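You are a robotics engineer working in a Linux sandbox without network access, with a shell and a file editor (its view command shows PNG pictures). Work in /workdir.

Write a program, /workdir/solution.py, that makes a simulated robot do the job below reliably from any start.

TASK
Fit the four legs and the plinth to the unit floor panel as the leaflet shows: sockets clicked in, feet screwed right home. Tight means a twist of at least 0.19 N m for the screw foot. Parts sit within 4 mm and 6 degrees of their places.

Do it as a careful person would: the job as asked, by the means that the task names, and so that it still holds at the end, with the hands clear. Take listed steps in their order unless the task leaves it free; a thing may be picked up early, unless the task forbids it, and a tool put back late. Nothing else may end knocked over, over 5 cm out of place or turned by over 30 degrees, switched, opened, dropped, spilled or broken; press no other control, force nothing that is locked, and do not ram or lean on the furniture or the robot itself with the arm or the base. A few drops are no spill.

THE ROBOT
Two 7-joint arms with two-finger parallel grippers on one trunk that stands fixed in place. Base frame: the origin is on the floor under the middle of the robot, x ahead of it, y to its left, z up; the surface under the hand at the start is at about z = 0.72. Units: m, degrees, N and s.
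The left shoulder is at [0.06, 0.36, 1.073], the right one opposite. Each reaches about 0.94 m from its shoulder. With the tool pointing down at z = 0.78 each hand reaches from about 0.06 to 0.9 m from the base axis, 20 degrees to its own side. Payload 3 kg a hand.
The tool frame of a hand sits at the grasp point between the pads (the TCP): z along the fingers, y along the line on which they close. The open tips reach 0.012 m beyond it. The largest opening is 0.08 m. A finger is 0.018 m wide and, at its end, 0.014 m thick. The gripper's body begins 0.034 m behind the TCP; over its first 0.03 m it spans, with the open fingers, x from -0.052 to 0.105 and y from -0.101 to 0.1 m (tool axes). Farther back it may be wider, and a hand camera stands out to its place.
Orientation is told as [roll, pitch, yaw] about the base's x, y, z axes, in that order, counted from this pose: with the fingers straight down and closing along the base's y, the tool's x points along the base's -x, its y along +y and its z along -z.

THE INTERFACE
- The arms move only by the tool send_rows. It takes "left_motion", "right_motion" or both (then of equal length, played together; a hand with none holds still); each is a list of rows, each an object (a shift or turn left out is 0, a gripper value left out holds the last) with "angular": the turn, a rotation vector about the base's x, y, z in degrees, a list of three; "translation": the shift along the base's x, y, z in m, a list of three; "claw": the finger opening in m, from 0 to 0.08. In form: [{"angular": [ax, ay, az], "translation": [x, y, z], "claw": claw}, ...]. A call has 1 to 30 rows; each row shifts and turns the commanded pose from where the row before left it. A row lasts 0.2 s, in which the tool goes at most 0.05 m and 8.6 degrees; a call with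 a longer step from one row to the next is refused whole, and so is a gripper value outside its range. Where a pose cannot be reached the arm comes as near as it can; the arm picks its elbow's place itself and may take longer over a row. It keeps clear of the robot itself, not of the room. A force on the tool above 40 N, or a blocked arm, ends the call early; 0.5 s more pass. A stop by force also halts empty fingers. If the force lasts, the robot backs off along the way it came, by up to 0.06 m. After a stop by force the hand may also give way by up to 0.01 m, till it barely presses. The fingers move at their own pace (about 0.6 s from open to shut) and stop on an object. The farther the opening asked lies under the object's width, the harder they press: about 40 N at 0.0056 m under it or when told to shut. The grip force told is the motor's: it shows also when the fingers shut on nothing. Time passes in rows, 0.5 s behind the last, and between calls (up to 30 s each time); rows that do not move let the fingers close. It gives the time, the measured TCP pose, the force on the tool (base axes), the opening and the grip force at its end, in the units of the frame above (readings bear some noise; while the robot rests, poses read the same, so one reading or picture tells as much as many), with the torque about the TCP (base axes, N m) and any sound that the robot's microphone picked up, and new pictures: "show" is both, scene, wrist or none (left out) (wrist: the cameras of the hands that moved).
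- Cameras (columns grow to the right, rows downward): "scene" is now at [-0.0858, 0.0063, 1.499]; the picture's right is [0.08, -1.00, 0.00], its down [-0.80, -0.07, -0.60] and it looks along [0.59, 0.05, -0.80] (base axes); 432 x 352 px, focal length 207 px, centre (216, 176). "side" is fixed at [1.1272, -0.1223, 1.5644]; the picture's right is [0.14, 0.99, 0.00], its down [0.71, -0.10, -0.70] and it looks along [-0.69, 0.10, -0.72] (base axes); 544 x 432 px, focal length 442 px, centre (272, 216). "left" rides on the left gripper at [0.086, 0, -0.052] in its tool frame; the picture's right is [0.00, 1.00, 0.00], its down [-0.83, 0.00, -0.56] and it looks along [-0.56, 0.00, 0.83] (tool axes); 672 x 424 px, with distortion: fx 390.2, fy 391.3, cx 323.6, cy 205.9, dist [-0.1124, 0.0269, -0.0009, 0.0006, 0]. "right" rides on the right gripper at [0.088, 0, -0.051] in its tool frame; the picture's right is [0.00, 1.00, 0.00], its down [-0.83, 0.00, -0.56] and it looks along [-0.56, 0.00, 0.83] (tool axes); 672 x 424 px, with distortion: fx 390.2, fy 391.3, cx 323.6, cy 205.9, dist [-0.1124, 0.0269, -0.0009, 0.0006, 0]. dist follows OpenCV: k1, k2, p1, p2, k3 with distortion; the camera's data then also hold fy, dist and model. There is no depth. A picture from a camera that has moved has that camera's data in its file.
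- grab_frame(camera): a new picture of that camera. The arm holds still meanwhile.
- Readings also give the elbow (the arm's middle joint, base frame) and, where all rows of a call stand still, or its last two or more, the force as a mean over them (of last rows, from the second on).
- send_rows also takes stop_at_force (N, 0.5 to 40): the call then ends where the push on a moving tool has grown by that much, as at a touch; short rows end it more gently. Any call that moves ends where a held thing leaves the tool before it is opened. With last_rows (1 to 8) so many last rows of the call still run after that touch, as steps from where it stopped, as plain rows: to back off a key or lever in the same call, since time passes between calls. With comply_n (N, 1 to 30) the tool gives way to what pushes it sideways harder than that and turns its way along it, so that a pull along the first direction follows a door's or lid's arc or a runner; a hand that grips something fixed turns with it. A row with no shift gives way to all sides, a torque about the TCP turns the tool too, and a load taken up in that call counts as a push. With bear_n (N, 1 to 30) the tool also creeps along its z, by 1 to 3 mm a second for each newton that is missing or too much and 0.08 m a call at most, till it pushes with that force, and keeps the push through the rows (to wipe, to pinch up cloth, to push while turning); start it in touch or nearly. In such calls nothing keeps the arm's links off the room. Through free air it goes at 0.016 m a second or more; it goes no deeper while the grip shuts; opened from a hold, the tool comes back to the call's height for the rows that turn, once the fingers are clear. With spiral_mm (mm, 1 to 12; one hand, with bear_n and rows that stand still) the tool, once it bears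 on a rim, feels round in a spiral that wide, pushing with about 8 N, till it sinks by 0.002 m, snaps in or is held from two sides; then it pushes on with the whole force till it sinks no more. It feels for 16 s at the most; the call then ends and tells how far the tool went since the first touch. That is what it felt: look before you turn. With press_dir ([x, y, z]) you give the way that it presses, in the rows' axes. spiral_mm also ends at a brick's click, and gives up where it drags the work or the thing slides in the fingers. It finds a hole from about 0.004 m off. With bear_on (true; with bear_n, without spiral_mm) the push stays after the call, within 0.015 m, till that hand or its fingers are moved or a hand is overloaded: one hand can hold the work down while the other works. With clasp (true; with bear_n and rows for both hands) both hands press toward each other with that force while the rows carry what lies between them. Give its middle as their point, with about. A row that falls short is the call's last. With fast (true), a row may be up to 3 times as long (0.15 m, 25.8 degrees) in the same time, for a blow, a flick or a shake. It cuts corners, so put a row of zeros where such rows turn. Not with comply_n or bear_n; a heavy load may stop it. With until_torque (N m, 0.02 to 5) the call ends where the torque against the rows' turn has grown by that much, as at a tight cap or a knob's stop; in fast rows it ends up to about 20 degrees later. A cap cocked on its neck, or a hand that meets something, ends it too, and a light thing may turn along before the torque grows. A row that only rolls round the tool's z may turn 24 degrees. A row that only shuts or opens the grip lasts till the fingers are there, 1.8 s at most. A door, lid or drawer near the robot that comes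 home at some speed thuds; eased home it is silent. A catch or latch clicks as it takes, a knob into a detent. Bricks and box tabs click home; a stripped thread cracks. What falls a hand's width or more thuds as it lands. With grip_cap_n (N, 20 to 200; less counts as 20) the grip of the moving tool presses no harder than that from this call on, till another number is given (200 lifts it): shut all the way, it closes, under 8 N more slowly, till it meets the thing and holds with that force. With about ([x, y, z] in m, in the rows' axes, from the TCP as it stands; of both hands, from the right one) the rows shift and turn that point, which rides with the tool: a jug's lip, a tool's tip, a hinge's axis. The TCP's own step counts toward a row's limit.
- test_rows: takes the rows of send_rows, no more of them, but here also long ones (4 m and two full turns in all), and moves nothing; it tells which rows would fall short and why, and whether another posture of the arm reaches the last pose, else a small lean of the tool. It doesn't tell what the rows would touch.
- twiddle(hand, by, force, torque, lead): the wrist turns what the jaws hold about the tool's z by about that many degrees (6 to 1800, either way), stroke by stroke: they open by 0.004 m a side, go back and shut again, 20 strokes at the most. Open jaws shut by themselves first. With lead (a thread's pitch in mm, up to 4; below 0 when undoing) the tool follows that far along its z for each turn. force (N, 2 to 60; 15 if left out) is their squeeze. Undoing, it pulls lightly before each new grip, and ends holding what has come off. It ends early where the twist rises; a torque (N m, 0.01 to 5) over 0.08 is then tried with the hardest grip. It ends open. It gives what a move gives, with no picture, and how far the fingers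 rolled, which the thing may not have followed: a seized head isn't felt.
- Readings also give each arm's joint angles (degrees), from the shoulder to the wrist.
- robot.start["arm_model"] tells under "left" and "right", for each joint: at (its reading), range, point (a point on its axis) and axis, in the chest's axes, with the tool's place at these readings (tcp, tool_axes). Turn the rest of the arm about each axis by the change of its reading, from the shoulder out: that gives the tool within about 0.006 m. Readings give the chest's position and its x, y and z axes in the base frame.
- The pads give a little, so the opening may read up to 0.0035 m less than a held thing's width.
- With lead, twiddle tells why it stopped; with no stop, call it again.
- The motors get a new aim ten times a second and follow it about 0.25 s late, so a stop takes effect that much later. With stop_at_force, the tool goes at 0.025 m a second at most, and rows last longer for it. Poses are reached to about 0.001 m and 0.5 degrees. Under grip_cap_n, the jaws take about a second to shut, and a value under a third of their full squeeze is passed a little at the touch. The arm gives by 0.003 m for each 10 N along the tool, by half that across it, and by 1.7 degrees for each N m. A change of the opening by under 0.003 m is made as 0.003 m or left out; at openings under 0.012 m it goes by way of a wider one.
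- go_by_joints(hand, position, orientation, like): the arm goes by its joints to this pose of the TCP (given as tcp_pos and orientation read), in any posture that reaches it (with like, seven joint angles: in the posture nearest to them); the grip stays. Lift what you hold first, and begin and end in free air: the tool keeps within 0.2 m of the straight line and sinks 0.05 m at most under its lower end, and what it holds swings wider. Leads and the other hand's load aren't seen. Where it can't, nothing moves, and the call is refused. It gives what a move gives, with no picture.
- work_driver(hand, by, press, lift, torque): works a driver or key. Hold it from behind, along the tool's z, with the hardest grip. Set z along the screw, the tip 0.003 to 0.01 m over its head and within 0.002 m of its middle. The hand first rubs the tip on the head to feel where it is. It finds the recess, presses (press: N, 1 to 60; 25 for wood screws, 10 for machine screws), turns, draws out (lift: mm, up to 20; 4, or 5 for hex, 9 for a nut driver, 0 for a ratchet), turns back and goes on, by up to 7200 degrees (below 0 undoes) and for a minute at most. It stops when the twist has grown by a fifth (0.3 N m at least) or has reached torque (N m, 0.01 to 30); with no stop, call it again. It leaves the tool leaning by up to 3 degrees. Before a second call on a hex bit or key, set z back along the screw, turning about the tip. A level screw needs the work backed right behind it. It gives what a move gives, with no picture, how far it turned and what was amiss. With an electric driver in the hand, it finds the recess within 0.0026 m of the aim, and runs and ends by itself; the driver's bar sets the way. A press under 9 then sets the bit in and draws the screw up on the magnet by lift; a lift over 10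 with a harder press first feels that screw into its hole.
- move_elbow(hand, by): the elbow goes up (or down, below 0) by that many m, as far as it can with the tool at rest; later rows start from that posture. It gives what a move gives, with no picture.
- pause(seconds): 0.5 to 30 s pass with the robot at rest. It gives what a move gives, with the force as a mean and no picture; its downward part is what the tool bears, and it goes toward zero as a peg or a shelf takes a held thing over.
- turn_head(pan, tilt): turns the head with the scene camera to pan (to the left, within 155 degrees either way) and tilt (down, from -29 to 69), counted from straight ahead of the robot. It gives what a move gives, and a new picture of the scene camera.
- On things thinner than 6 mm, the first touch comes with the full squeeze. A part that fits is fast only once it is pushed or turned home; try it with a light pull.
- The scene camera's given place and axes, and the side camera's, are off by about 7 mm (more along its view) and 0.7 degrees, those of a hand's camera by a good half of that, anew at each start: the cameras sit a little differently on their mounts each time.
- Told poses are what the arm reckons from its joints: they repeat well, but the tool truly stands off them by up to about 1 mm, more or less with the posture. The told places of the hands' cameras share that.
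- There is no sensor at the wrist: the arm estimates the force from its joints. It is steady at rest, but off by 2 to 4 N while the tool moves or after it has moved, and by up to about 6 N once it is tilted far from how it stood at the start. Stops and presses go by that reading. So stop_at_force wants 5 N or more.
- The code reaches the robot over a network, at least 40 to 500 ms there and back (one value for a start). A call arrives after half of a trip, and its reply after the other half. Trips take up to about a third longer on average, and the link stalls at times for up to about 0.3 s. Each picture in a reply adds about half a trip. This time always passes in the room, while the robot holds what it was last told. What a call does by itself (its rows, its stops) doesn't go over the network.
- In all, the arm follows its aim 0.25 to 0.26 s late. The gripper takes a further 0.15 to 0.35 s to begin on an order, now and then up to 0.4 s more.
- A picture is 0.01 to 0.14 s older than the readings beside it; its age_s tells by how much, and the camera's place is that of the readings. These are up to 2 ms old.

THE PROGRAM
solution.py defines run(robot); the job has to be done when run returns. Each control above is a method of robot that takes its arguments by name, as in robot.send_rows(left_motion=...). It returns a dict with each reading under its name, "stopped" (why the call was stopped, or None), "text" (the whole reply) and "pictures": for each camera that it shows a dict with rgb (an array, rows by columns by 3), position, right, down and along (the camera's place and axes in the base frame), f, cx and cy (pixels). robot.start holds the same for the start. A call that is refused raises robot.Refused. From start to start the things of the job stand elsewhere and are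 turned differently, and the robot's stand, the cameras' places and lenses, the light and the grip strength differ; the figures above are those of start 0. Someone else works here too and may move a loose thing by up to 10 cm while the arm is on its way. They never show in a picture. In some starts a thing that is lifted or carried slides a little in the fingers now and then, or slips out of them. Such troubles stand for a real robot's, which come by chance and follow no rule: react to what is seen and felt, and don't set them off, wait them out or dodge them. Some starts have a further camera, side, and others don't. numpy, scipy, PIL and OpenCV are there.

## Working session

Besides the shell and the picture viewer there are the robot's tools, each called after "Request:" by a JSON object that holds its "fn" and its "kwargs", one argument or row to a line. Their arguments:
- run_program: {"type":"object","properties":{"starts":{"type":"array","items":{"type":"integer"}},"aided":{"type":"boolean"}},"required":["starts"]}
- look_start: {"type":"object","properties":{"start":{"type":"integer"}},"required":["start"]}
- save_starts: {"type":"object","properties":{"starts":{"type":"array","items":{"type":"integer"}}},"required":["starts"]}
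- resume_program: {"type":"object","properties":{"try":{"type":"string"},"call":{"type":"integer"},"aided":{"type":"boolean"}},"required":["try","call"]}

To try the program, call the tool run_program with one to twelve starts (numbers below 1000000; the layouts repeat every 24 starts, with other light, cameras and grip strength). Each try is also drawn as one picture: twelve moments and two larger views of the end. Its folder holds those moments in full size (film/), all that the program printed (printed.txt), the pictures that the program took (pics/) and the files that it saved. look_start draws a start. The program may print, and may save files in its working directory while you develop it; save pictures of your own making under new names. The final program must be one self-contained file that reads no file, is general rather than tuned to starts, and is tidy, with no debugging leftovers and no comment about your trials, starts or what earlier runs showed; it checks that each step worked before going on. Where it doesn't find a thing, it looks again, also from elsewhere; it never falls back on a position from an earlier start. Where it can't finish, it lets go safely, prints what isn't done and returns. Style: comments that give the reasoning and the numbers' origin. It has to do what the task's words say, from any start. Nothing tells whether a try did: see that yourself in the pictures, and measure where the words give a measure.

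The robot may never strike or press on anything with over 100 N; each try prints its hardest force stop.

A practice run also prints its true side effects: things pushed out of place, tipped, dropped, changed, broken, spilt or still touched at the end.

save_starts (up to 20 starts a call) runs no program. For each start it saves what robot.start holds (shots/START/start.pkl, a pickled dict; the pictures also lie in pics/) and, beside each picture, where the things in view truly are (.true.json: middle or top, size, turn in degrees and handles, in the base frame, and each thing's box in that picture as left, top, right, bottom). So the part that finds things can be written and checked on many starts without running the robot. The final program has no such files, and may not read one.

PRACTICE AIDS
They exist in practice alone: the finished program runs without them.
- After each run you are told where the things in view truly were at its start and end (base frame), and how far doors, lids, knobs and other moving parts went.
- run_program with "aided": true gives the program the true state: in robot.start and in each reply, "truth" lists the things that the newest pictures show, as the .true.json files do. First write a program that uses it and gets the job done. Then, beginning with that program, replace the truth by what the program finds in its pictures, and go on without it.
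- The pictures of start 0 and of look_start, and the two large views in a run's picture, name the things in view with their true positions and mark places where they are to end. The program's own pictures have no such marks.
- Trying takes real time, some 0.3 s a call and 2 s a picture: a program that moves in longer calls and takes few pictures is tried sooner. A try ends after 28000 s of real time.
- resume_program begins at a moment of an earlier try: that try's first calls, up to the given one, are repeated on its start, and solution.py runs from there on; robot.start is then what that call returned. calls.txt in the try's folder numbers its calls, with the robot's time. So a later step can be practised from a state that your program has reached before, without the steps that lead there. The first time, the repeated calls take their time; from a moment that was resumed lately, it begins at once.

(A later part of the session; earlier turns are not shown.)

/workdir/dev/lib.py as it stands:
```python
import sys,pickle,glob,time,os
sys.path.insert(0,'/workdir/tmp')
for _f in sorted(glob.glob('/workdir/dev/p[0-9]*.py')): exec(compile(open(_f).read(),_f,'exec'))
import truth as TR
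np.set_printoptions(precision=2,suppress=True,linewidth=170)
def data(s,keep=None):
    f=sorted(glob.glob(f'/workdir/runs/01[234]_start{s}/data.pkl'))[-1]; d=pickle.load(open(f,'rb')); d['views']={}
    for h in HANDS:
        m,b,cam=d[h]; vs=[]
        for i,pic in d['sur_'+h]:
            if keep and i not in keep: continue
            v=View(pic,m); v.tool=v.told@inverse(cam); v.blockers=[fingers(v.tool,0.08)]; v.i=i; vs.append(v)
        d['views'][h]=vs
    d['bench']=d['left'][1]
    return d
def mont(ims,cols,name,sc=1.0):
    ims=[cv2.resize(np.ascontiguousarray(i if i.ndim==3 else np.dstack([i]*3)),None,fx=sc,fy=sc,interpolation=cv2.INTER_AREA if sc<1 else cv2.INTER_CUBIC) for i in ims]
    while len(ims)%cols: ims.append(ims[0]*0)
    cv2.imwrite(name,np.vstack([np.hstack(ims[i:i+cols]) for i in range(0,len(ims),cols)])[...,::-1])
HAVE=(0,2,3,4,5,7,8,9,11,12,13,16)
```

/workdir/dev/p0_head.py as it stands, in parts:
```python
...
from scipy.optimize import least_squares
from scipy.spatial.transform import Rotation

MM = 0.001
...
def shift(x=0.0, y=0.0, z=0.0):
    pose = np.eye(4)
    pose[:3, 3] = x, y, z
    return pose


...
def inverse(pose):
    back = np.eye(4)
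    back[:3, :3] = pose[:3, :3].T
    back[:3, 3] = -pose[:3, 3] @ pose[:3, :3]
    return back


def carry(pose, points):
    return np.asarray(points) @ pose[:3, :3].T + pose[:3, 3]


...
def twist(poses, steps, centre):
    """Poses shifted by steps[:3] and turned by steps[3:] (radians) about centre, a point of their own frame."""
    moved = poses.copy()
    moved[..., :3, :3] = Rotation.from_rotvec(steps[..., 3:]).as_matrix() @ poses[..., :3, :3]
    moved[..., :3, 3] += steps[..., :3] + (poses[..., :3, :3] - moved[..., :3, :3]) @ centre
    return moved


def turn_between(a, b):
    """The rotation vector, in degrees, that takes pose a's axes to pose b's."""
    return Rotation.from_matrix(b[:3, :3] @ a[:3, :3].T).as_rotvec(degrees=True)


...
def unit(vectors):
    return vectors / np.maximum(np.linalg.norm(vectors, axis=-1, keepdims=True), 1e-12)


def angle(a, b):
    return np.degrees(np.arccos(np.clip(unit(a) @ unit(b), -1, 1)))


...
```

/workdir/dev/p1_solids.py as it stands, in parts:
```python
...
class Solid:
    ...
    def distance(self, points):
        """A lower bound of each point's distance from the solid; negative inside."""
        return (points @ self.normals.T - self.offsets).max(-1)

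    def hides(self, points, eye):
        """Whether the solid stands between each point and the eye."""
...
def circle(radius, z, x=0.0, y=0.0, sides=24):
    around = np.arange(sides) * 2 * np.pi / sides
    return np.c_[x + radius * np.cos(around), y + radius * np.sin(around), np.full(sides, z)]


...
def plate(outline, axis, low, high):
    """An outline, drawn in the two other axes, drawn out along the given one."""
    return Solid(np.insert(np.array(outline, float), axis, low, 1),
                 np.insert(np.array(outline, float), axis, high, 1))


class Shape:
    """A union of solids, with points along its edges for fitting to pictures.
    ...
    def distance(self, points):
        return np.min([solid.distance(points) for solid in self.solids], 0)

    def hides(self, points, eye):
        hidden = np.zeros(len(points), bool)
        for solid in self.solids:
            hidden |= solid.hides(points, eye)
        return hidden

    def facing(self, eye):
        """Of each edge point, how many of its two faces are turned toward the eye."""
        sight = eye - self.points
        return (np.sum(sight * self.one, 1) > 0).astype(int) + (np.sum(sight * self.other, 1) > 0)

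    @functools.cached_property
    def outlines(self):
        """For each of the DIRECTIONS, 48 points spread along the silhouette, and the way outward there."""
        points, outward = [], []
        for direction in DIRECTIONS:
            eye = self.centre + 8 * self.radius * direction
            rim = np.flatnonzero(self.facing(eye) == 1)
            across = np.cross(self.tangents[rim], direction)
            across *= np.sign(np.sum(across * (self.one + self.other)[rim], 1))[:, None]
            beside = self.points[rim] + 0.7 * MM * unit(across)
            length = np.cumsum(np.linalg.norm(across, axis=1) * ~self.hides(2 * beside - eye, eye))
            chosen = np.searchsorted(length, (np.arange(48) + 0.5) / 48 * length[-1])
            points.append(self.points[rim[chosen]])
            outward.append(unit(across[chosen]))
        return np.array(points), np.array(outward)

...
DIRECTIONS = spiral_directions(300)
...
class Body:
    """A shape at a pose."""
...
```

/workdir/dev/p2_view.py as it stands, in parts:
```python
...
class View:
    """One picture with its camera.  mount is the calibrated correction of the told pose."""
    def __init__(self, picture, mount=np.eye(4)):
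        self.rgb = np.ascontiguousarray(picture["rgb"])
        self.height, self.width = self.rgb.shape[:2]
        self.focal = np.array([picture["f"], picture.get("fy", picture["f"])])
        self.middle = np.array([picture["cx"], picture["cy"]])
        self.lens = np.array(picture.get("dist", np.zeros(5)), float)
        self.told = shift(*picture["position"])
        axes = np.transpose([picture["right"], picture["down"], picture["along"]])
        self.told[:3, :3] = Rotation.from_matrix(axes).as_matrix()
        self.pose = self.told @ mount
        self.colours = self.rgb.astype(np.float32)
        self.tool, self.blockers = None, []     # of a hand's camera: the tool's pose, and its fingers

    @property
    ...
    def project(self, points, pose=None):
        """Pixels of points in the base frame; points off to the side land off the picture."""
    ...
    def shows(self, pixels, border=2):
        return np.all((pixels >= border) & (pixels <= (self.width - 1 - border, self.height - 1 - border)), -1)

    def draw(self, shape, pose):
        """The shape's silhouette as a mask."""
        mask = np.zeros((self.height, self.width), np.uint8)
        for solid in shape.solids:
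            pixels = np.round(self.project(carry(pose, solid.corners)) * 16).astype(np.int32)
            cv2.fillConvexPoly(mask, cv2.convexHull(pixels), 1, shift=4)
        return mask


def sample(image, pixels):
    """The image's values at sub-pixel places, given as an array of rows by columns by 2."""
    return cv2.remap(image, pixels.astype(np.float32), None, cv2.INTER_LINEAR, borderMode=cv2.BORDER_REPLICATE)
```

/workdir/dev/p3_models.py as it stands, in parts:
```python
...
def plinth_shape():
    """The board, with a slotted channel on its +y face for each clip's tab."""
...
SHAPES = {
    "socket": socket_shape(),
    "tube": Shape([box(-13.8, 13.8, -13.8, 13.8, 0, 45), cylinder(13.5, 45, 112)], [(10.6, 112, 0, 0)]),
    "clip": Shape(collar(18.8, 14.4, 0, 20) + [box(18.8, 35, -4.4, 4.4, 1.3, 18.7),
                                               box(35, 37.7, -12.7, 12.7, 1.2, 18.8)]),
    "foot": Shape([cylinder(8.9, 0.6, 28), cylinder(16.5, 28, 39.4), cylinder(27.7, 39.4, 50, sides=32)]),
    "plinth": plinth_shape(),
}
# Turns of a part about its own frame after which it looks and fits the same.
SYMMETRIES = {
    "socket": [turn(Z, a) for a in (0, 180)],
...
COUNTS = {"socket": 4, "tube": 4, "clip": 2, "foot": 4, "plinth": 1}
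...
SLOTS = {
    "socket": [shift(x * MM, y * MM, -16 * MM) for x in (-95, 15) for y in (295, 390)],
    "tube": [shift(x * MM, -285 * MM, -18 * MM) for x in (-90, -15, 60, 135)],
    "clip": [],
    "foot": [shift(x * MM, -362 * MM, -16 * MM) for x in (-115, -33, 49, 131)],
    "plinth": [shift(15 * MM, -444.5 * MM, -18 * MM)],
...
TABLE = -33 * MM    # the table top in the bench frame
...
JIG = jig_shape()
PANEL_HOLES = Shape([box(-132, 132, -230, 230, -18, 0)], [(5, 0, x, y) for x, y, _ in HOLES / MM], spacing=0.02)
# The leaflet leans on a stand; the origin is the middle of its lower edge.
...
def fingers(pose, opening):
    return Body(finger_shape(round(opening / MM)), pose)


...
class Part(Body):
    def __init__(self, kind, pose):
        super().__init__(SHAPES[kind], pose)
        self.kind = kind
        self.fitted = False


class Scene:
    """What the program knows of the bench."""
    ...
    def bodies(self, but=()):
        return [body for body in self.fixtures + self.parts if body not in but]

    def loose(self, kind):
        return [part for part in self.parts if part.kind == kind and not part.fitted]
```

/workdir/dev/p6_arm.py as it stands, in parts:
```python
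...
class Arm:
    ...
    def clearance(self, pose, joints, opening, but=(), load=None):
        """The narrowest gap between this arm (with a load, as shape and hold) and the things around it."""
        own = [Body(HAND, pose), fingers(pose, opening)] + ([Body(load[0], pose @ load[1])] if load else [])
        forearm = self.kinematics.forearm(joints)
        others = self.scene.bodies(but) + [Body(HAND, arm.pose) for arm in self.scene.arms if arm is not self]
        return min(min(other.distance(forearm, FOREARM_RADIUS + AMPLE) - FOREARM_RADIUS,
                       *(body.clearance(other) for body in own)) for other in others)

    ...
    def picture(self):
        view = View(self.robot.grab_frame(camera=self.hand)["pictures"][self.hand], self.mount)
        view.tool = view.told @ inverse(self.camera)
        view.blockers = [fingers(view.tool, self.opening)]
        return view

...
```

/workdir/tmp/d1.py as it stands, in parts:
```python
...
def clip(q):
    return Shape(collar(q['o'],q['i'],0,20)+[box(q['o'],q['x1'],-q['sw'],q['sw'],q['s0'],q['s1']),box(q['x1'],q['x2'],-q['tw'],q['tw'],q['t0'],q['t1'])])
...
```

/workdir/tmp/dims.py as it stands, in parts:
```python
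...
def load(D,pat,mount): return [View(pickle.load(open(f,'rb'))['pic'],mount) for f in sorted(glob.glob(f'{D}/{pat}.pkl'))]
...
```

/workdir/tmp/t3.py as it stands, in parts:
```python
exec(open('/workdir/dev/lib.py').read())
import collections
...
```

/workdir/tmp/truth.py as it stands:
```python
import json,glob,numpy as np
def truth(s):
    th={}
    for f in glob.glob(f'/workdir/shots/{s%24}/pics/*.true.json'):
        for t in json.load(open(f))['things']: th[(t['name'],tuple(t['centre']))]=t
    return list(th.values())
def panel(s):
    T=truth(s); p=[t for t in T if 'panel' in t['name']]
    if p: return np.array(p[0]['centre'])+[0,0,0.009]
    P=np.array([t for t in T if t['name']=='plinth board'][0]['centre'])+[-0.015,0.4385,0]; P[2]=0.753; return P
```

```bash
cd /workdir; cat > dev/p4a_seeing.py <<'E'
# ---------------------------------------------------------- finding parts

# What each material looks like, as (none, full, full, none) bounds on three measures: brightness against
# the picture's light surfaces, warmth (log of red over blue) and greenness.  Wood is about (0.7, 0.3, 0.05),
# the table (0.6, 0.05, 0.15), the floor (0.45, 0.05, 0) and the panel (1, 0, 0).
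ANY = (-9, -8, 8, 9)
BLACK = ((-9, -8, 0.22, 0.52), (-9, -8, 0.5, 0.8), (-9, -8, 0.07, 0.14))
LOOKS = {
    "socket": BLACK,
    "tube": BLACK,
    "clip": (ANY, (0.55, 1.0, 8, 9), (-0.6, -0.35, 8, 9)),
    "foot": ((0.12, 0.35, 0.8, 1.0), (-0.5, -0.3, 0.0, 0.25), (-0.15, -0.08, 0.04, 0.11)),
    "plinth": ((0.1, 0.25, 8, 9), (-0.5, -0.3, 0.15, 0.3), (-0.15, -0.08, 0.04, 0.11)),
    "leaflet": ((0.3, 0.6, 8, 9), (-0.5, -0.3, 0.15, 0.3), (-0.15, -0.08, 0.05, 0.12)),
}


def likeness(view, kind):
    """How much each pixel looks like the kind of thing, from 0 to 1; NaN behind the hand's own fingers."""
    if kind not in view.likenesses:
        behind = view.draw(view.fingers)
        shanks = view.colours[(cv2.erode(behind, np.ones((13, 13))) > 0) & (view.colours.max(2) < 250)]
        shanks = shanks[shanks.sum(1) >= np.median(shanks.sum(1))]
        # The fingers are neutral grey, so they show the camera's colour cast.
        colours = cv2.GaussianBlur(view.colours, (0, 0), 1) / np.median(unit(shanks), 0)
        colours /= np.percentile(colours[..., 1], 90)
        red, green, blue = np.log(colours + 0.06).transpose(2, 0, 1)
        measures = colours.mean(2), red - blue, green - (red + blue) / 2
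        like = np.prod([np.interp(measure, bounds, (0, 1, 1, 0)) for measure, bounds in zip(measures, LOOKS[kind])], 0)
        like[cv2.dilate(behind, np.ones((7, 7))) > 0] = np.nan
        like[[0, -1]] = like[:, [0, -1]] = np.nan
        view.likenesses[kind] = like.astype(np.float32)
    return view.likenesses[kind]


def contrast(part, poses, views, reach):
    """For each pose, how much more like the part the pictures are just inside its outline than just outside."""
    points, outward = part.shape.outlines
    total = np.zeros(len(poses))
    for view in views:
        eyes = np.einsum("nij,ni->nj", poses[:, :3, :3], view.eye - poses[:, :3, 3]) - part.shape.centre
        nearest = np.argmax(eyes @ DIRECTIONS.T, 1)
        # The step inward stays within the thinnest walls, which are 4 mm.
        probes = np.hstack([points[nearest] - min(reach, 3 * MM) * outward[nearest],
                            points[nearest] + reach * outward[nearest]])
        pixels = view.project(probes @ poses[:, :3, :3].transpose(0, 2, 1) + poses[:, None, :3, 3])
        inside, outside = np.hsplit(sample(likeness(view, part.kind), pixels), 2)
        total += np.nan_to_num(inside - outside).mean(1)
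    return total / len(views)


def climb(part, poses, views, freedom, frame, keep):
    """Improves the most promising poses by ever smaller random steps; returns them, best first."""
    random = np.random.default_rng(0)
    axes = np.kron(np.eye(2), frame[:3, :3])
    for scale in np.geomspace(1, 0.12, 9):
        reach = max(1.5 * MM, scale * max(freedom[:3]))
        steps = (random.normal(size=(len(poses), 14, 6)) * scale * in_radians(freedom)) @ axes.T
        steps[:, 0] = 0
        tried = twist(np.repeat(poses, 14, 0), steps.reshape(-1, 6), part.shape.centre)
        scores = contrast(part, tried, views, reach).reshape(-1, 14)
        order = np.argsort(-scores.max(1))[:max(keep, int(len(poses) * 0.65))]
        poses = tried.reshape(-1, 14, 4, 4)[order, scores[order].argmax(1)]
    return poses[:keep]


def in_radians(freedom):
    return np.r_[freedom[:3], np.radians(freedom[3:])]


def visible_edges(body, view, blockers):
    """The numbers of the body's edge points that the picture shows."""
    shape, eye = body.shape, carry(inverse(body.pose), view.eye)
    facing = shape.facing(eye)
    shown = np.flatnonzero((facing == 1) | (facing == 2) & shape.sharp)
    shown = shown[view.shows(view.project(carry(body.pose, shape.points[shown])), 8)]
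    shown = shown[~shape.hides(shape.points[shown] + 0.3 * MM * unit(eye - shape.points[shown]), eye)]
    for blocker in [view.fingers, *blockers]:
        shown = shown[~blocker.hides(carry(body.pose, shape.points[shown]), view.eye)]
    return shown


def edge_offsets(view, pixels, normals, reach):
    """How many pixels along each normal the picture's nearest clear edge lies, and how clear it is (0 to 1)."""
    steps = np.arange(-reach - 1, reach + 1.01, 0.5)
    line = pixels[:, None] + steps[:, None] * normals[:, None]
    along = normals[:, None, ::-1] * (1.5, -1.5)
    profile = sum(sample(view.colours, line + side * along) for side in (-1, 0, 1)) / 3
    slope = np.linalg.norm(profile[:, 2:] - profile[:, :-2], axis=2)
    rows, steps = np.arange(len(pixels)), steps[1:-1]
    peaks = (slope[:, 1:-1] >= slope[:, :-2]) & (slope[:, 1:-1] >= slope[:, 2:])
    # Black on black shows faintly, so an edge is judged against the brightness round it.
    clearness = np.tanh(slope[:, 1:-1] / (8 + 0.1 * profile[:, 2:-2].mean(2))) ** 2 * peaks
    best = np.argmax(clearness * np.exp(-(steps[1:-1] / reach) ** 2), 1)
    before, top, after = (slope[rows, best + k] for k in range(3))
    between = 0.25 * (before - after) / np.minimum(before - 2 * top + after, -1e-6)
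    return steps[best + 1] + np.clip(between, -0.25, 0.25), clearness[rows, best]


def refine(body, views, blockers, freedom, frame=np.eye(4), reaches=(4, 3, 2, 2)):
    """Draws the body's edges onto those in the pictures.  Returns the share of its edges that are borne out.

    freedom is how far it may be expected to move: three shifts and three turns along the frame's axes.
    """
    axes = np.kron(np.eye(2), frame[:3, :3]) * in_radians(freedom)
    shown = [(view, visible_edges(body, view, blockers)) for view in views]
    shown = [(view, numbers) for view, numbers in shown if len(numbers)]
    if sum(len(numbers) for _, numbers in shown) < 12:
        return 0.0
    moved = np.zeros(6)
    for reach in reaches:
        rows = []
        for view, numbers in shown:
            points = carry(body.pose, body.shape.points[numbers])
            pixels = view.project(points)
            rates = np.stack([view.project(points + 0.1 * MM * axis) - pixels for axis in np.eye(3)], 1) / (0.1 * MM)
            tangents = np.einsum("ni,nij->nj", body.shape.tangents[numbers] @ body.pose[:3, :3].T, rates)
            normals = unit(tangents)[:, ::-1] * (-1, 1)
            pull = np.einsum("nij,nj->ni", rates, normals)
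            rows.append(np.c_[np.c_[pull, np.cross(points - body.centre, pull)] @ axes,
                              np.transpose(edge_offsets(view, pixels, normals, reach))])
        slopes, offsets, clearness = np.split(np.vstack(rows), (6, 7), 1)
        step = np.zeros(6)
        for _ in range(5):
            # Neighbouring edge points err alike, so each counts as a third of a measurement to one pixel.
            weighted = slopes * clearness / 3 / (1 + ((offsets - slopes @ step[:, None]) / (reach / 3)) ** 2)
            step = np.linalg.solve(weighted.T @ slopes + np.eye(6), weighted.T @ offsets[:, 0] - moved)
        moved += step
        body.pose = twist(body.pose, axes @ step, body.shape.centre)
    return float(np.mean(clearness * np.exp(-((offsets - slopes @ step[:, None]) / 1.2) ** 2)))


def filling(part, views, blockers):
    """How much the pictures look like the part where they should show it."""
    values = []
    for view in views:
        points = carry(part.pose, part.shape.filling)
        for blocker in blockers:
            points = points[~blocker.hides(points, view.eye)]
        if len(points):
            values.extend(sample(likeness(view, part.kind), view.project(points)[None])[0])
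    return float(np.nanmean(values)) if np.isfinite(values).sum() > 10 else np.nan


def showing(views, point):
    """The pictures that have the point in plain view."""
    return [view for view in views
            if view.shows(view.project(point), 25) and not view.fingers.hides(point[None], view.eye)[0]]


LOOSE = (5 * MM, 5 * MM, 5 * MM, 12, 12, 12)


def best_fit(part, poses, views, blockers, freedom=LOOSE, frame=np.eye(4), keep=3):
    """Moves the part to the best fit near any of the poses, and returns the fit's quality."""
    fits = []
    for pose in climb(part, np.array(poses), views, freedom, frame, keep):
        part.pose = pose
        borne_out = refine(part, views, blockers, freedom, frame)
        fits.append((borne_out * np.nan_to_num(filling(part, views, blockers)), part.pose))
    quality, part.pose = max(fits, key=lambda fit: fit[0])
    return quality


def search(kind, middle, views, blockers):
    """The best fit of a part that lies any way up about the point, as (quality, part)."""
    part = Part(kind, np.eye(4))
    poses = np.tile(np.eye(4), (2500, 1, 1))
    poses[:, :3, :3] = Rotation.random(len(poses), 0).as_matrix()
    poses[:, :3, 3] = middle - poses[:, :3, :3] @ part.shape.filling.mean(0)
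    promising = np.argsort(-contrast(part, poses, views, 6 * MM))[:60]
    return best_fit(part, poses[promising], views, blockers, keep=6), part


def unexplained(kind, views, scene):
    """Middles of the lumps of space that look like the kind in all pictures and are no known thing; largest first."""
    cell = 6 * MM
    grid = np.stack(np.mgrid[-0.23:0.42:cell, -0.62:0.54:cell, TABLE + 4 * MM:0.11:cell], -1)
    points = carry(scene.bench, grid.reshape(-1, 3)).astype(np.float32)
    seen, total = np.zeros((2, len(points)))
    for view in views:
        like = likeness(view, kind).copy()
        for part in scene.parts:
            like[cv2.dilate(view.draw(part), np.ones((5, 5))) > 0] = np.nan
        values = sample(like, view.project(points).reshape(len(grid), -1, 2)).ravel()
        seen += np.isfinite(values)
        total += np.nan_to_num(values)
    solid = np.flatnonzero((seen >= 2) & (total > 0.7 * seen))
    for body in scene.bodies():
        solid = solid[body.shape.distance(carry(inverse(body.pose), points[solid])) > 2 * MM]
    # Space that few pictures vouch for may be a chance line-up of different things.
    points, weights = points[solid], (total[solid] - 1) ** 2
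    while len(points) >= 15:
        tree = cKDTree(points)
        some = points[::max(1, len(points) // 2000)]
        middle = some[np.argmax([weights[near].sum() for near in tree.query_ball_point(some, 15 * MM)])]
        for _ in range(4):
            near = tree.query_ball_point(middle, SHAPES[kind].radius)
            middle = np.average(points[near], 0, weights[near])
        yield middle
        points, weights = np.delete(points, near, 0), np.delete(weights, near)


E
python3 - <<'E'
p=open('/workdir/dev/p2_view.py').read()
p=p.replace('''        self.tool, self.blockers = None, []     # of a hand's camera: the tool's pose, and its fingers
''','''        self.fingers = None     # of a hand's camera: the fingers in front of it
        self.likenesses = {}
''')
p=p.replace('''    def draw(self, shape, pose):
        """The shape's silhouette as a mask."""''','''    def draw(self, body):
        """The body's silhouette as a mask."""''').replace("for solid in shape.solids:","for solid in body.shape.solids:").replace("carry(pose, solid.corners)","carry(body.pose, solid.corners)")
open('/workdir/dev/p2_view.py','w').write(p)
p=open('/workdir/dev/p6_arm.py').read()
p=p.replace('''        view.tool = view.told @ inverse(self.camera)
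        view.blockers = [fingers(view.tool, self.opening)]
''','''        view.fingers = fingers(view.told @ inverse(self.camera), self.opening)
''')
open('/workdir/dev/p6_arm.py','w').write(p)
p=open('/workdir/dev/lib.py').read()
p=p.replace("v.tool=v.told@inverse(cam); v.blockers=[fingers(v.tool,0.08)]","v.fingers=fingers(v.told@inverse(cam),0.08)")
p+='''
def draw_edges(v,bodies,blockers=(),sc=1.0):
    im=cv2.resize(((v.rgb/255.)**0.7*255).astype(np.uint8),None,fx=sc,fy=sc,interpolation=cv2.INTER_CUBIC)
    for b in bodies:
        for p in v.project(carry(b.pose,b.shape.points[visible_edges(b,v,[o for o in blockers if o is not b])])):
            cv2.circle(im,tuple(np.round(((p+.5)*sc-.5)*16).astype(int)),12,(255,0,255),-1,cv2.LINE_AA,4)
    return im
def tilt(p): return round(float(angle(p.pose[:3,2],Z)))
def match(p,T):
    c=[t for t in T if p.kind in t['name'].split() and not(p.kind=='plinth' and 'clip' in t['name'])]
    t=min(c,key=lambda t:np.linalg.norm(np.array(t['centre'])-p.centre)); return (p.centre-t['centre'])*1000,t['tilt']
'''
open('/workdir/dev/lib.py','w').write(p)
p=open('/workdir/dev/p0_head.py').read()
p=p.replace("from scipy.spatial.transform","from scipy.spatial import cKDTree\nfrom scipy.spatial.transform")
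open('/workdir/dev/p0_head.py','w').write(p)
p=open('/workdir/dev/p1_solids.py').read()
p=p.replace('''    @functools.cached_property
    def outlines(self):''','''    @functools.cached_property
    def filling(self):
        """Points spread through the shape, a millimetre or more under its skin."""
        points = np.random.default_rng(0).uniform(self.low, self.high, (3000, 3))
        return points[self.distance(points) < -MM][:120]

    @functools.cached_property
    def outlines(self):''')
open('/workdir/dev/p1_solids.py','w').write(p)
E
cat > tmp/t4.py <<'E'
exec(open('/workdir/dev/lib.py').read())
for s in map(int,sys.argv[1:]):
    d=data(s); T=TR.truth(s); sc=Scene(); sc.bench=d['bench']; sc.fixtures=[Body(JIG,sc.bench)]
    V=d['views']['left']+d['views']['right']; t0=time.time(); out=[]
    for kind in('plinth','tube','socket','foot'):
        for sl in SLOTS[kind]:
            p=Part(kind,sc.bench@sl); vs=showing(V,p.centre)
            b=refine(p,vs,sc.bodies(),(2*MM,2*MM,2*MM,3,3,3)); f=filling(p,vs,sc.bodies()); e,tt=match(p,T)
            out.append('%s%.2f/%.2f%s'%(kind[0],b,f,'' if np.linalg.norm(e)<6 else '!'))
            if b*f>0.35: sc.parts.append(p)
    print(s,' '.join(out),round(time.time()-t0,1))
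    for kind in('clip','tube','socket','foot'):
        need=COUNTS[kind]-len(sc.loose(kind))
        if not need: continue
        t0=time.time()
        for m in itertools.islice(unexplained(kind,V,sc),need+2):
            vs=showing(V,m)
            if len(vs)<2: continue
            q,p=search(kind,m,vs,sc.bodies()); e,tt=match(p,T)
            print('  ',kind,len(vs),(carry(inverse(sc.bench),m)*1000).round(),'q %.2f'%q,'err',e.round(1) if np.linalg.norm(e)<30 else '-',tilt(p),tt,round(time.time()-t0,1)); t0=time.time()
            if q>0.4: sc.parts.append(p)
E
python3 tmp/t4.py 8 0
```

```text
8 p0.64/0.91 t0.16/0.15! t0.16/0.15! t0.72/0.99 t0.72/0.98 s0.67/0.93 s0.02/0.05! s0.69/0.92 s0.05/0.09! f0.12/0.16! f0.69/0.99 f0.69/0.99 f0.71/0.99 1.9
   clip 8 [100. 279.  -3.] q 0.73 err [ 0.5  0.5 -0.4] 1 0 2.3
   clip 7 [166. 402.  -4.] q 0.73 err [ 0.3  0.8 -0.1] 1 0 0.6
   clip 7 [189. 423. -20.] q 0.02 err [13.1 15.4 -4.3] 167 0 0.6
   tube 8 [ 58. 443.   3.] q 0.19 err - 22 0 2.0
   tube 6 [-99. 479.  -2.] q 0.17 err - 44 0 0.5
   tube 5 [-158. -297.   27.] q 0.74 err [ 1.  -0.7  1.4] 0 0 0.5
   tube 5 [ 252. -266.  -12.] q 0.70 err [ 1.7 -1.   1.5] 91 90 0.5
   socket 8 [ 58. 443.   3.] q 0.66 err [ 0.5 -0.2 -0.5] 25 25 2.5
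   socket 6 [-99. 479.  -3.] q 0.57 err [ 0.4  0.8 -1.2] 104 108 0.6
   socket 7 [  95. -398.    6.] q 0.10 err - 69 0 0.8
   socket 7 [  40. -399.   17.] q 0.14 err - 99 0 0.8
   foot 6 [ 37. 524.  -2.] q 0.12 err - 89 0 2.1
   foot 7 [102. 525.  -7.] q 0.18 err - 88 0 0.6
   foot 5 [ 32. 523.  64.] q 0.09 err - 81 0 0.5
0 p0.61/0.86 t0.15/0.28! t0.62/0.99 t0.66/0.99 t0.66/0.99 s0.60/0.97 s0.03/0.02! s0.65/0.95 s0.66/0.92 f0.64/0.99 f0.58/0.99 f0.58/0.99 f0.16/0.02! 1.8
   clip 8 [151. 271.   0.] q 0.67 err [-0.3  0.2 -0.1] 1 0 2.2
   clip 7 [160. 385.  -3.] q 0.66 err [-0.3  0.4 -0.4] 1 0 0.7
   clip 7 [185. 270. -15.] q 0.03 err [19.5  1.6 -2.9] 12 0 0.7
   clip 7 [187. 369. -23.] q 0.10 err [ 16.7  -7.6 -13.3] 44 0 0.6
   tube 6 [-131. -262.   28.] q 0.69 err [ 0.6 -0.1  0.1] 0 0 1.8
   tube 6 [-147.  466.    1.] q 0.15 err - 145 0 0.6
   tube 4 [-217. -226.   -6.] q 0.20 err - 96 0 0.4
   socket 6 [-147.  466.    0.] q 0.54 err [-0.7 -0.2 -0.6] 58 58 1.9
   socket 7 [ 181. -347.   -7.] q 0.15 err - 115 0 0.7
   socket 4 [-219. -268.   -6.] q 0.11 err - 115 0 0.5
   foot 6 [ 21. 524. -11.] q 0.10 err - 88 0 1.9
   foot 7 [112. 526. -10.] q 0.13 err - 88 64 0.6
   foot 5 [ 199. -341.   -1.] q 0.45 err [-0.2 -1.1  1.1] 65 64 0.5
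```

```bash
cd /workdir; python3 - <<'E'
p=open('/workdir/dev/p4a_seeing.py').read()
p=p.replace("np.mgrid[-0.23:0.42:cell, -0.62:0.54:cell,","np.mgrid[-0.21:0.42:cell, -0.62:0.51:cell,")
p=p.replace('''LOOSE = (5 * MM, 5 * MM, 5 * MM, 12, 12, 12)
''','''LOOSE = (5 * MM, 5 * MM, 5 * MM, 12, 12, 12)
SNUG = (2 * MM, 2 * MM, 2 * MM, 3, 3, 3)
CONVINCING = 0.33   # a right fit bears out over half of its edges and is filled; a chance one comes to about 0.2


def quality(part, views, blockers, freedom=SNUG, frame=np.eye(4), **options):
    """Refines the part's pose, and rates the fit from 0 to 1."""
    return refine(part, views, blockers, freedom, frame, **options) * np.nan_to_num(filling(part, views, blockers))
''')
p=p.replace('''        borne_out = refine(part, views, blockers, freedom, frame)
        fits.append((borne_out * np.nan_to_num(filling(part, views, blockers)), part.pose))
    quality, part.pose = max(fits, key=lambda fit: fit[0])
    return quality
''','''        fits.append((quality(part, views, blockers, freedom, frame), part.pose))
    rating, part.pose = max(fits, key=lambda fit: fit[0])
    return rating
''')
p+='''def take_stock(scene, views):
    """Brings the scene's loose parts up to date with new pictures."""
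    def accept(rating, part):
        if rating > CONVINCING and all(part.clearance(other) > -4 * MM for other in scene.parts):
            part.views = showing(views, part.centre)
            scene.parts.append(part)

    for part in [part for part in scene.parts if not part.fitted and len(showing(views, part.centre)) >= 2]:
        scene.parts.remove(part)
        accept(quality(part, showing(views, part.centre), scene.bodies()), part)
    for kind in ("plinth", "tube", "socket", "foot"):
        for part in (Part(kind, scene.bench @ slot) for slot in SLOTS[kind]):
            if scene.missing(kind) and len(showing(views, part.centre)) >= 2:
                accept(quality(part, showing(views, part.centre), scene.bodies()), part)
    for kind in ("clip", "socket", "tube", "foot"):
        for middle in itertools.islice(unexplained(kind, views, scene), 8 if scene.missing(kind) else 0):
            if len(showing(views, middle)) >= 2:
                accept(*search(kind, middle, showing(views, middle), scene.bodies()))
            if not scene.missing(kind):
                break


def find_upright(scene, kind, views, middle, reach):
    """The best fit of a big thing that stands within reach of a pose, turned by up to 25 degrees."""
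    thing = Part(kind, middle)
    steps = np.random.default_rng(0).uniform(-1, 1, (1500, 6)) * in_radians((reach, reach, 0, 0, 0, 25))
    poses = twist(np.tile(middle, (len(steps), 1, 1)), steps, thing.shape.centre)
    promising = np.argsort(-contrast(thing, poses, views, 15 * MM))[:20]
    return best_fit(thing, poses[promising], views, scene.bodies(), (15 * MM, 15 * MM, 0, 0, 0, 4)), thing


'''
open('/workdir/dev/p4a_seeing.py','w').write(p)
p=open('/workdir/dev/p3_models.py').read()
p=p.replace('''    "plinth": plinth_shape(),
}''','''    "plinth": plinth_shape(),
    # The leaflet leans on a stand; the origin is the middle of its lower edge.
    "leaflet": Shape([plate([(0, 0), (193, 0), (145, 265), (140, 265)], 1, -210, 210)], spacing=8 * MM),
}''')
i=p.index('PANEL_HOLES ='); j=p.index('@functools.cache\ndef finger_shape')
p=p[:i]+'\n\n'+p[j:]
p=p.replace('''        self.fitted = False
''','''        self.fitted = False
        self.views = []     # the pictures that show it where it lies now
''')
p=p.replace('''part.kind == kind and not part.fitted]
''','''part.kind == kind and not part.fitted]

    def missing(self, kind):
        return COUNTS[kind] - sum(part.kind == kind for part in self.parts)
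''')
open('/workdir/dev/p3_models.py','w').write(p)
E
cat > tmp/t5.py <<'E'
exec(open('/workdir/dev/lib.py').read())
keep=None if len(sys.argv)<2 else tuple(map(int,sys.argv[1]))
ims=[]
for s in HAVE:
    d=data(s,keep); T=TR.truth(s); sc=Scene(); sc.bench=d['bench']; sc.fixtures=[Body(JIG,sc.bench)]
    V=d['views']['left']+d['views']['right']; t0=time.time()
    take_stock(sc,V); o=[]
    for p in sc.parts:
        e,tt=match(p,T); q=quality(Part(p.kind,p.pose),p.views,sc.bodies([p]))
        tl=tilt(p) if p.kind!='clip' else min(tilt(p),180-tilt(p))
        if np.linalg.norm(e)>2.2 or abs(tl-tt)>3 or q<0.5: o.append(f'{p.kind} {e.round(1)} {tl}/{tt} q{q:.2f}')
    t1=time.time()
    q,L=find_upright(sc,'leaflet',V,sc.bench@shift(0.235,-0.03,TABLE),0.1)
    r=inverse(sc.bench)@L.pose
    print(s,{k:sc.missing(k) for k in COUNTS if sc.missing(k)},o,round(t1-t0,1),'leaf %.2f'%q,(r[:2,3]*1000).round(),turn_between(np.eye(4),r)[2].round(),round(time.time()-t1,1))
    v=View(d['scene']); v.fingers=fingers(shift(z=9),0.08); ims.append(draw_edges(v,[L],sc=1.6)[100:380,150:520])
    if not keep: pickle.dump((sc.bench,L.pose,[(p.kind,p.pose) for p in sc.parts]),open(f'tmp/scene{s}.pkl','wb'))
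mont(ims,4,'tmp/a.png')
E
python3 tmp/t5.py
```

```text
0 {} ['foot [-0.3 -1.   1.1] 65/64 q0.43'] 12.9 leaf 0.52 [238. -64.] 9.0 1.0
2 {} [] 9.0 leaf 0.63 [244. -21.] -2.0 1.1
3 {} [] 12.0 leaf 0.62 [235. -19.] -1.0 1.1
4 {} [] 10.1 leaf 0.60 [235.   6.] 1.0 1.0
5 {} ['socket [-0.7 -0.4 -0.5] 104/108 q0.63'] 12.7 leaf 0.59 [228. -85.] 2.0 1.2
7 {} ['clip [ 0.6  1.1 -0.5] 9/0 q0.73', 'tube [-0.3  0.8 14.5] 0/0 q0.54'] 12.7 leaf 0.56 [246.  48.] 10.0 1.3
8 {} ['socket [ 0.5  0.6 -0.9] 104/108 q0.58', 'tube [ 1.7 -1.   1.6] 91/90 q0.69'] 14.5 leaf 0.59 [210. 101.] 2.0 1.2
9 {} ['tube [ 2.1  1.4 -0.5] 90/90 q0.62'] 10.0 leaf 0.52 [249.   7.] -6.0 0.9
11 {} [] 9.6 leaf 0.40 [249.  23.] -12.0 1.2
12 {} ['tube [ 2.1 -0.3  0.5] 91/90 q0.64', 'foot [ 1.9 -0.6  0.9] 179/180 q0.58'] 12.6 leaf 0.56 [227.  33.] 6.0 1.2
13 {} ['socket [ 0.8  0.7 -1.2] 104/108 q0.51'] 12.5 leaf 0.58 [211.  -7.] -2.0 1.2
16 {} ['foot [-0.2  0.4  0.9] 65/64 q0.49'] 11.5 leaf 0.61 [228.  80.] -1.0 1.2
```

View /workdir/tmp/a.png

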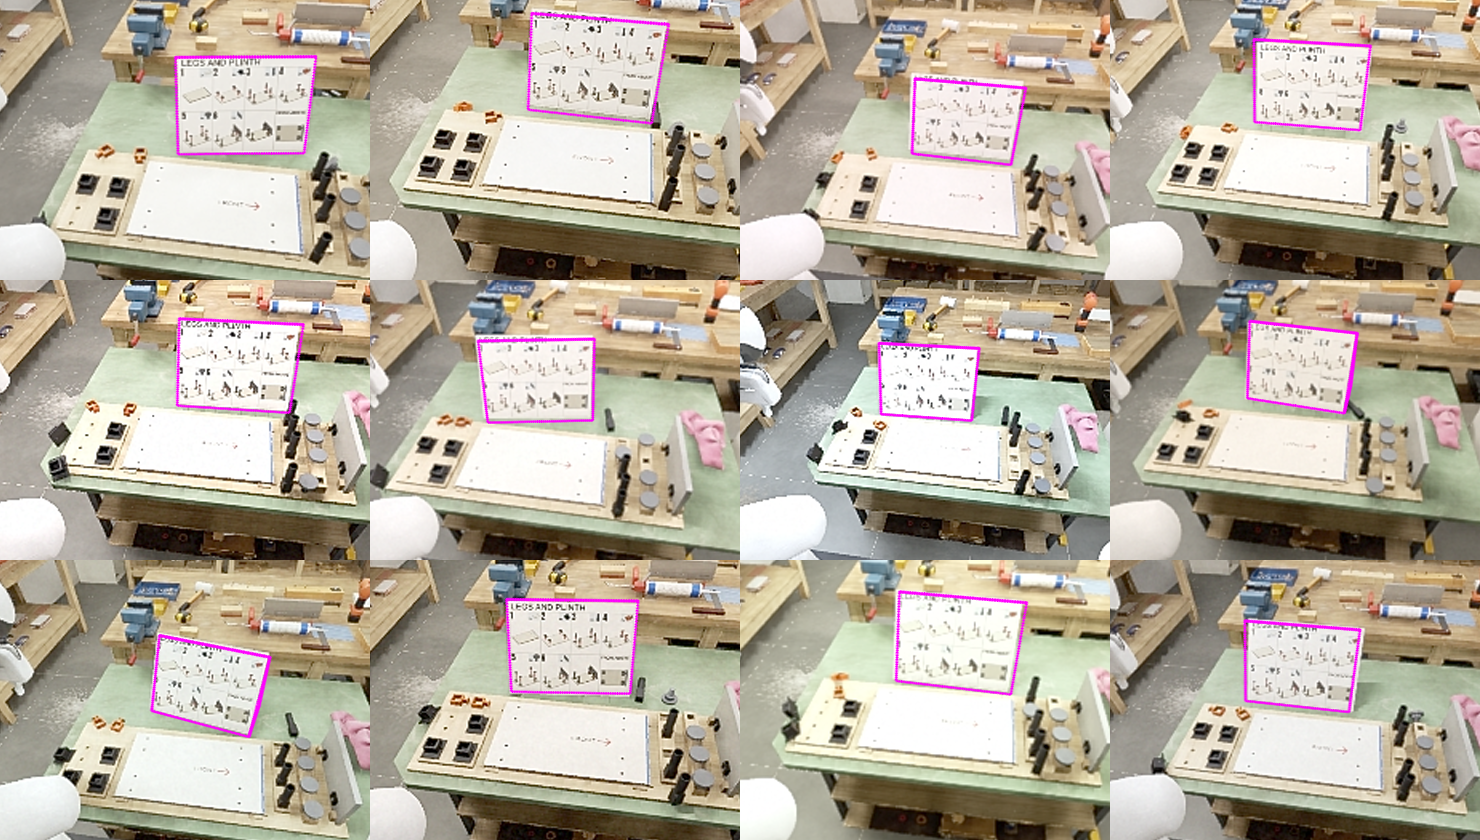

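```bash
cd /workdir; cat >> dev/lib.py <<'E'
def scene_of(s):
    b,L,ps=pickle.load(open(f'/workdir/tmp/scene{s}.pkl','rb')); sc=Scene(); sc.bench=b; sc.fixtures=[Body(JIG,b),Part('leaflet',L)]; sc.parts=[Part(*p) for p in ps]; return sc
def crops(p,views,blockers,half=70,sc=2):
    out=[]
    for v in views:
        im=draw_edges(v,[p],blockers,sc); c=v.project(p.centre)*sc
        out.append(cv2.getRectSubPix(im,(2*half*sc,2*half*sc),(float(c[0]),float(c[1]))))
    return out
E
cat > tmp/t6.py <<'E'
exec(open('/workdir/dev/lib.py').read())
d=data(7); sc=scene_of(7); T=TR.truth(7); V=d['views']['left']+d['views']['right']; ims=[]
for p in sc.parts:
    e,tt=match(p,T)
    if abs(e[2])>5 or (p.kind=='clip' and 5<tilt(p)<175): ims+=crops(p,showing(V,p.centre),sc.bodies())[:6]
mont(ims,6,'tmp/a.png')
E
python3 tmp/t6.py
```

```text
(no output)
```

View /workdir/tmp/a.png

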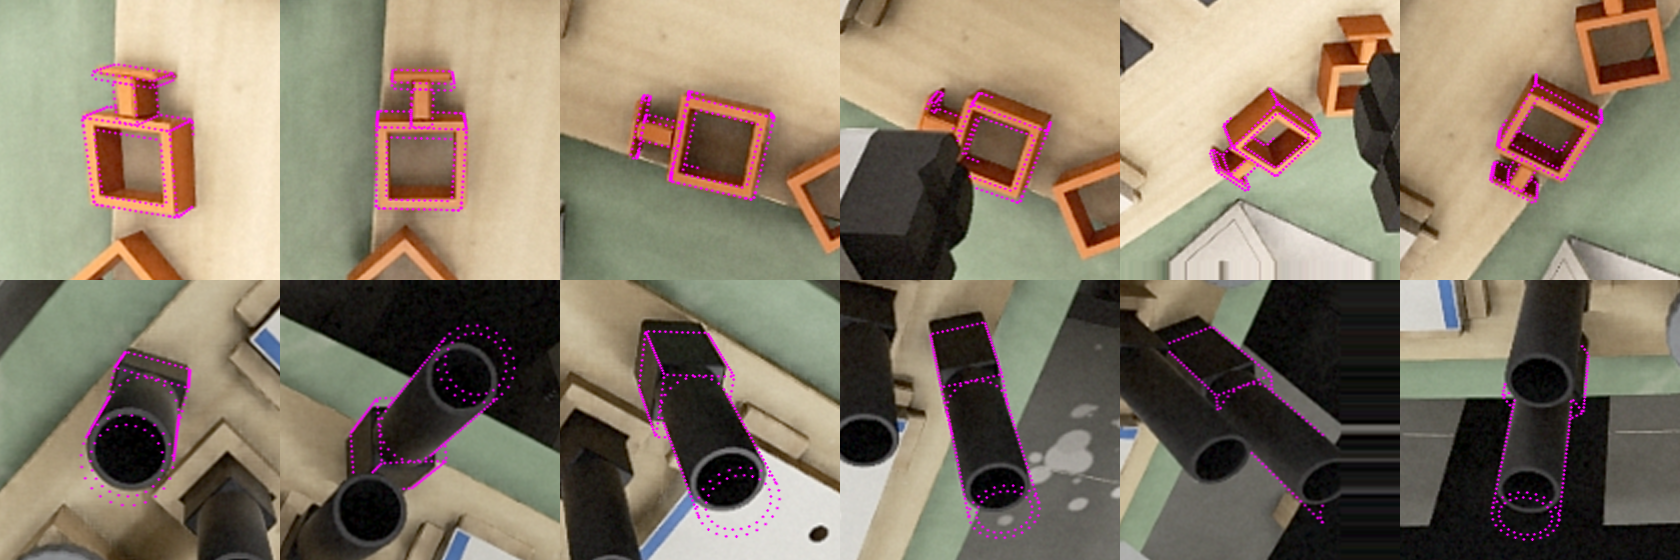

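```bash
cd /workdir; python3 - <<'E'
p=open('/workdir/dev/p4a_seeing.py').read()
old=p[p.index('    promising = np.argsort(-contrast(part, poses, views, 6 * MM))[:60]'):p.index('def unexplained')]
p=p.replace(old,'''    promising = np.argsort(-contrast(part, poses, views, 6 * MM))[:60]
    if best_fit(part, poses[promising], views, blockers, keep=6) < CONVINCING / 2:
        return 0.0, part
    return polish(part, views, blockers), part


def polish(part, views, blockers):
    """Gets a fit out of a false minimum, such as a tube slid along itself, by starting again all round it."""
    offers = [part.pose] + [part.pose @ shift(z=step * MM) for step in (-16, -8, 8, 16)]
    offers += [twist(part.pose, np.r_[0, 0, 0, sign * axis], part.shape.centre)
               for sign in (-0.2, 0.2) for axis in part.pose[:3, :3].T]
    fits = []
    for part.pose in offers:
        fits.append((quality(part, views, blockers, LOOSE), part.pose))
    part.pose = max(fits, key=lambda fit: fit[0])[1]
    return quality(part, views, blockers)


''')
open('/workdir/dev/p4a_seeing.py','w').write(p)
E
python3 tmp/t5.py > tmp/o1.txt & python3 tmp/t5.py 02456 > tmp/o2.txt; wait; cut -d'l' -f1-99 tmp/o1.txt | sed 's/leaf.*//'; echo; cat tmp/o2.txt
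```

```text
0 {} ['foot [-0.3 -1.   1.1] 65/64 q0.43'] 26.8 
2 {} [] 21.3 
3 {} [] 23.3 
4 {} [] 20.3 
5 {} [] 26.0 
7 {} [] 22.1 
8 {} ['socket [ 0.4  0.8 -1.2] 104/108 q0.58', 'tube [ 1.7 -1.   1.6] 91/90 q0.69'] 27.7 
9 {} ['tube [ 2.1  1.4 -0.5] 90/90 q0.62'] 18.5 
11 {} [] 15.5 
12 {} ['tube [ 2.2 -0.3  0.5] 91/90 q0.64', 'foot [ 1.9 -0.6  0.9] 179/180 q0.58'] 13.9 
13 {} ['socket [ 0.8  0.6 -0.9] 104/108 q0.51'] 14.8 
16 {} ['foot [-0.2  0.4  0.8] 65/64 q0.49'] 13.9 

0 {} ['foot [ 0.1 -1.1  1.3] 65/64 q0.43'] 19.0 leaf 0.53 [239. -64.] 9.0 1.1
2 {} [] 15.7 leaf 0.65 [244. -20.] -2.0 0.9
3 {} [] 16.0 leaf 0.59 [235. -19.] -1.0 0.8
4 {'foot': 1} [] 12.9 leaf 0.66 [235.   8.] 1.0 0.6
5 {} ['socket [-0.4 -0.2 -1. ] 104/108 q0.66'] 15.5 leaf 0.58 [228. -85.] 2.0 1.2
7 {} ['socket [-0.6 -0.1 -1.3] 104/108 q0.71'] 22.2 leaf 0.57 [246.  47.] 10.0 1.0
8 {} ['foot [ 1.3 -1.3  1.4] 2/0 q0.72', 'tube [ 1.9 -1.   1.6] 91/90 q0.68'] 18.0 leaf 0.56 [210. 101.] 2.0 0.8
9 {} ['tube [ 2.5  2.  -0.9] 90/90 q0.63'] 12.1 leaf 0.57 [248.   9.] -6.0 0.9
11 {} ['clip [-18.    4.5  -0.5] 1/0 q0.41'] 15.3 leaf 0.42 [249.  25.] -12.0 1.4
12 {} [] 15.7 leaf 0.53 [227.  33.] 6.0 1.4
13 {} ['socket [ 1.9  1.5 -1.7] 105/108 q0.49'] 14.5 leaf 0.55 [211.  -7.] -2.0 1.2
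16 {} ['foot [-0.3  0.3  0.8] 65/64 q0.48'] 18.2 leaf 0.62 [227.  81.] -1.0 1.2
```

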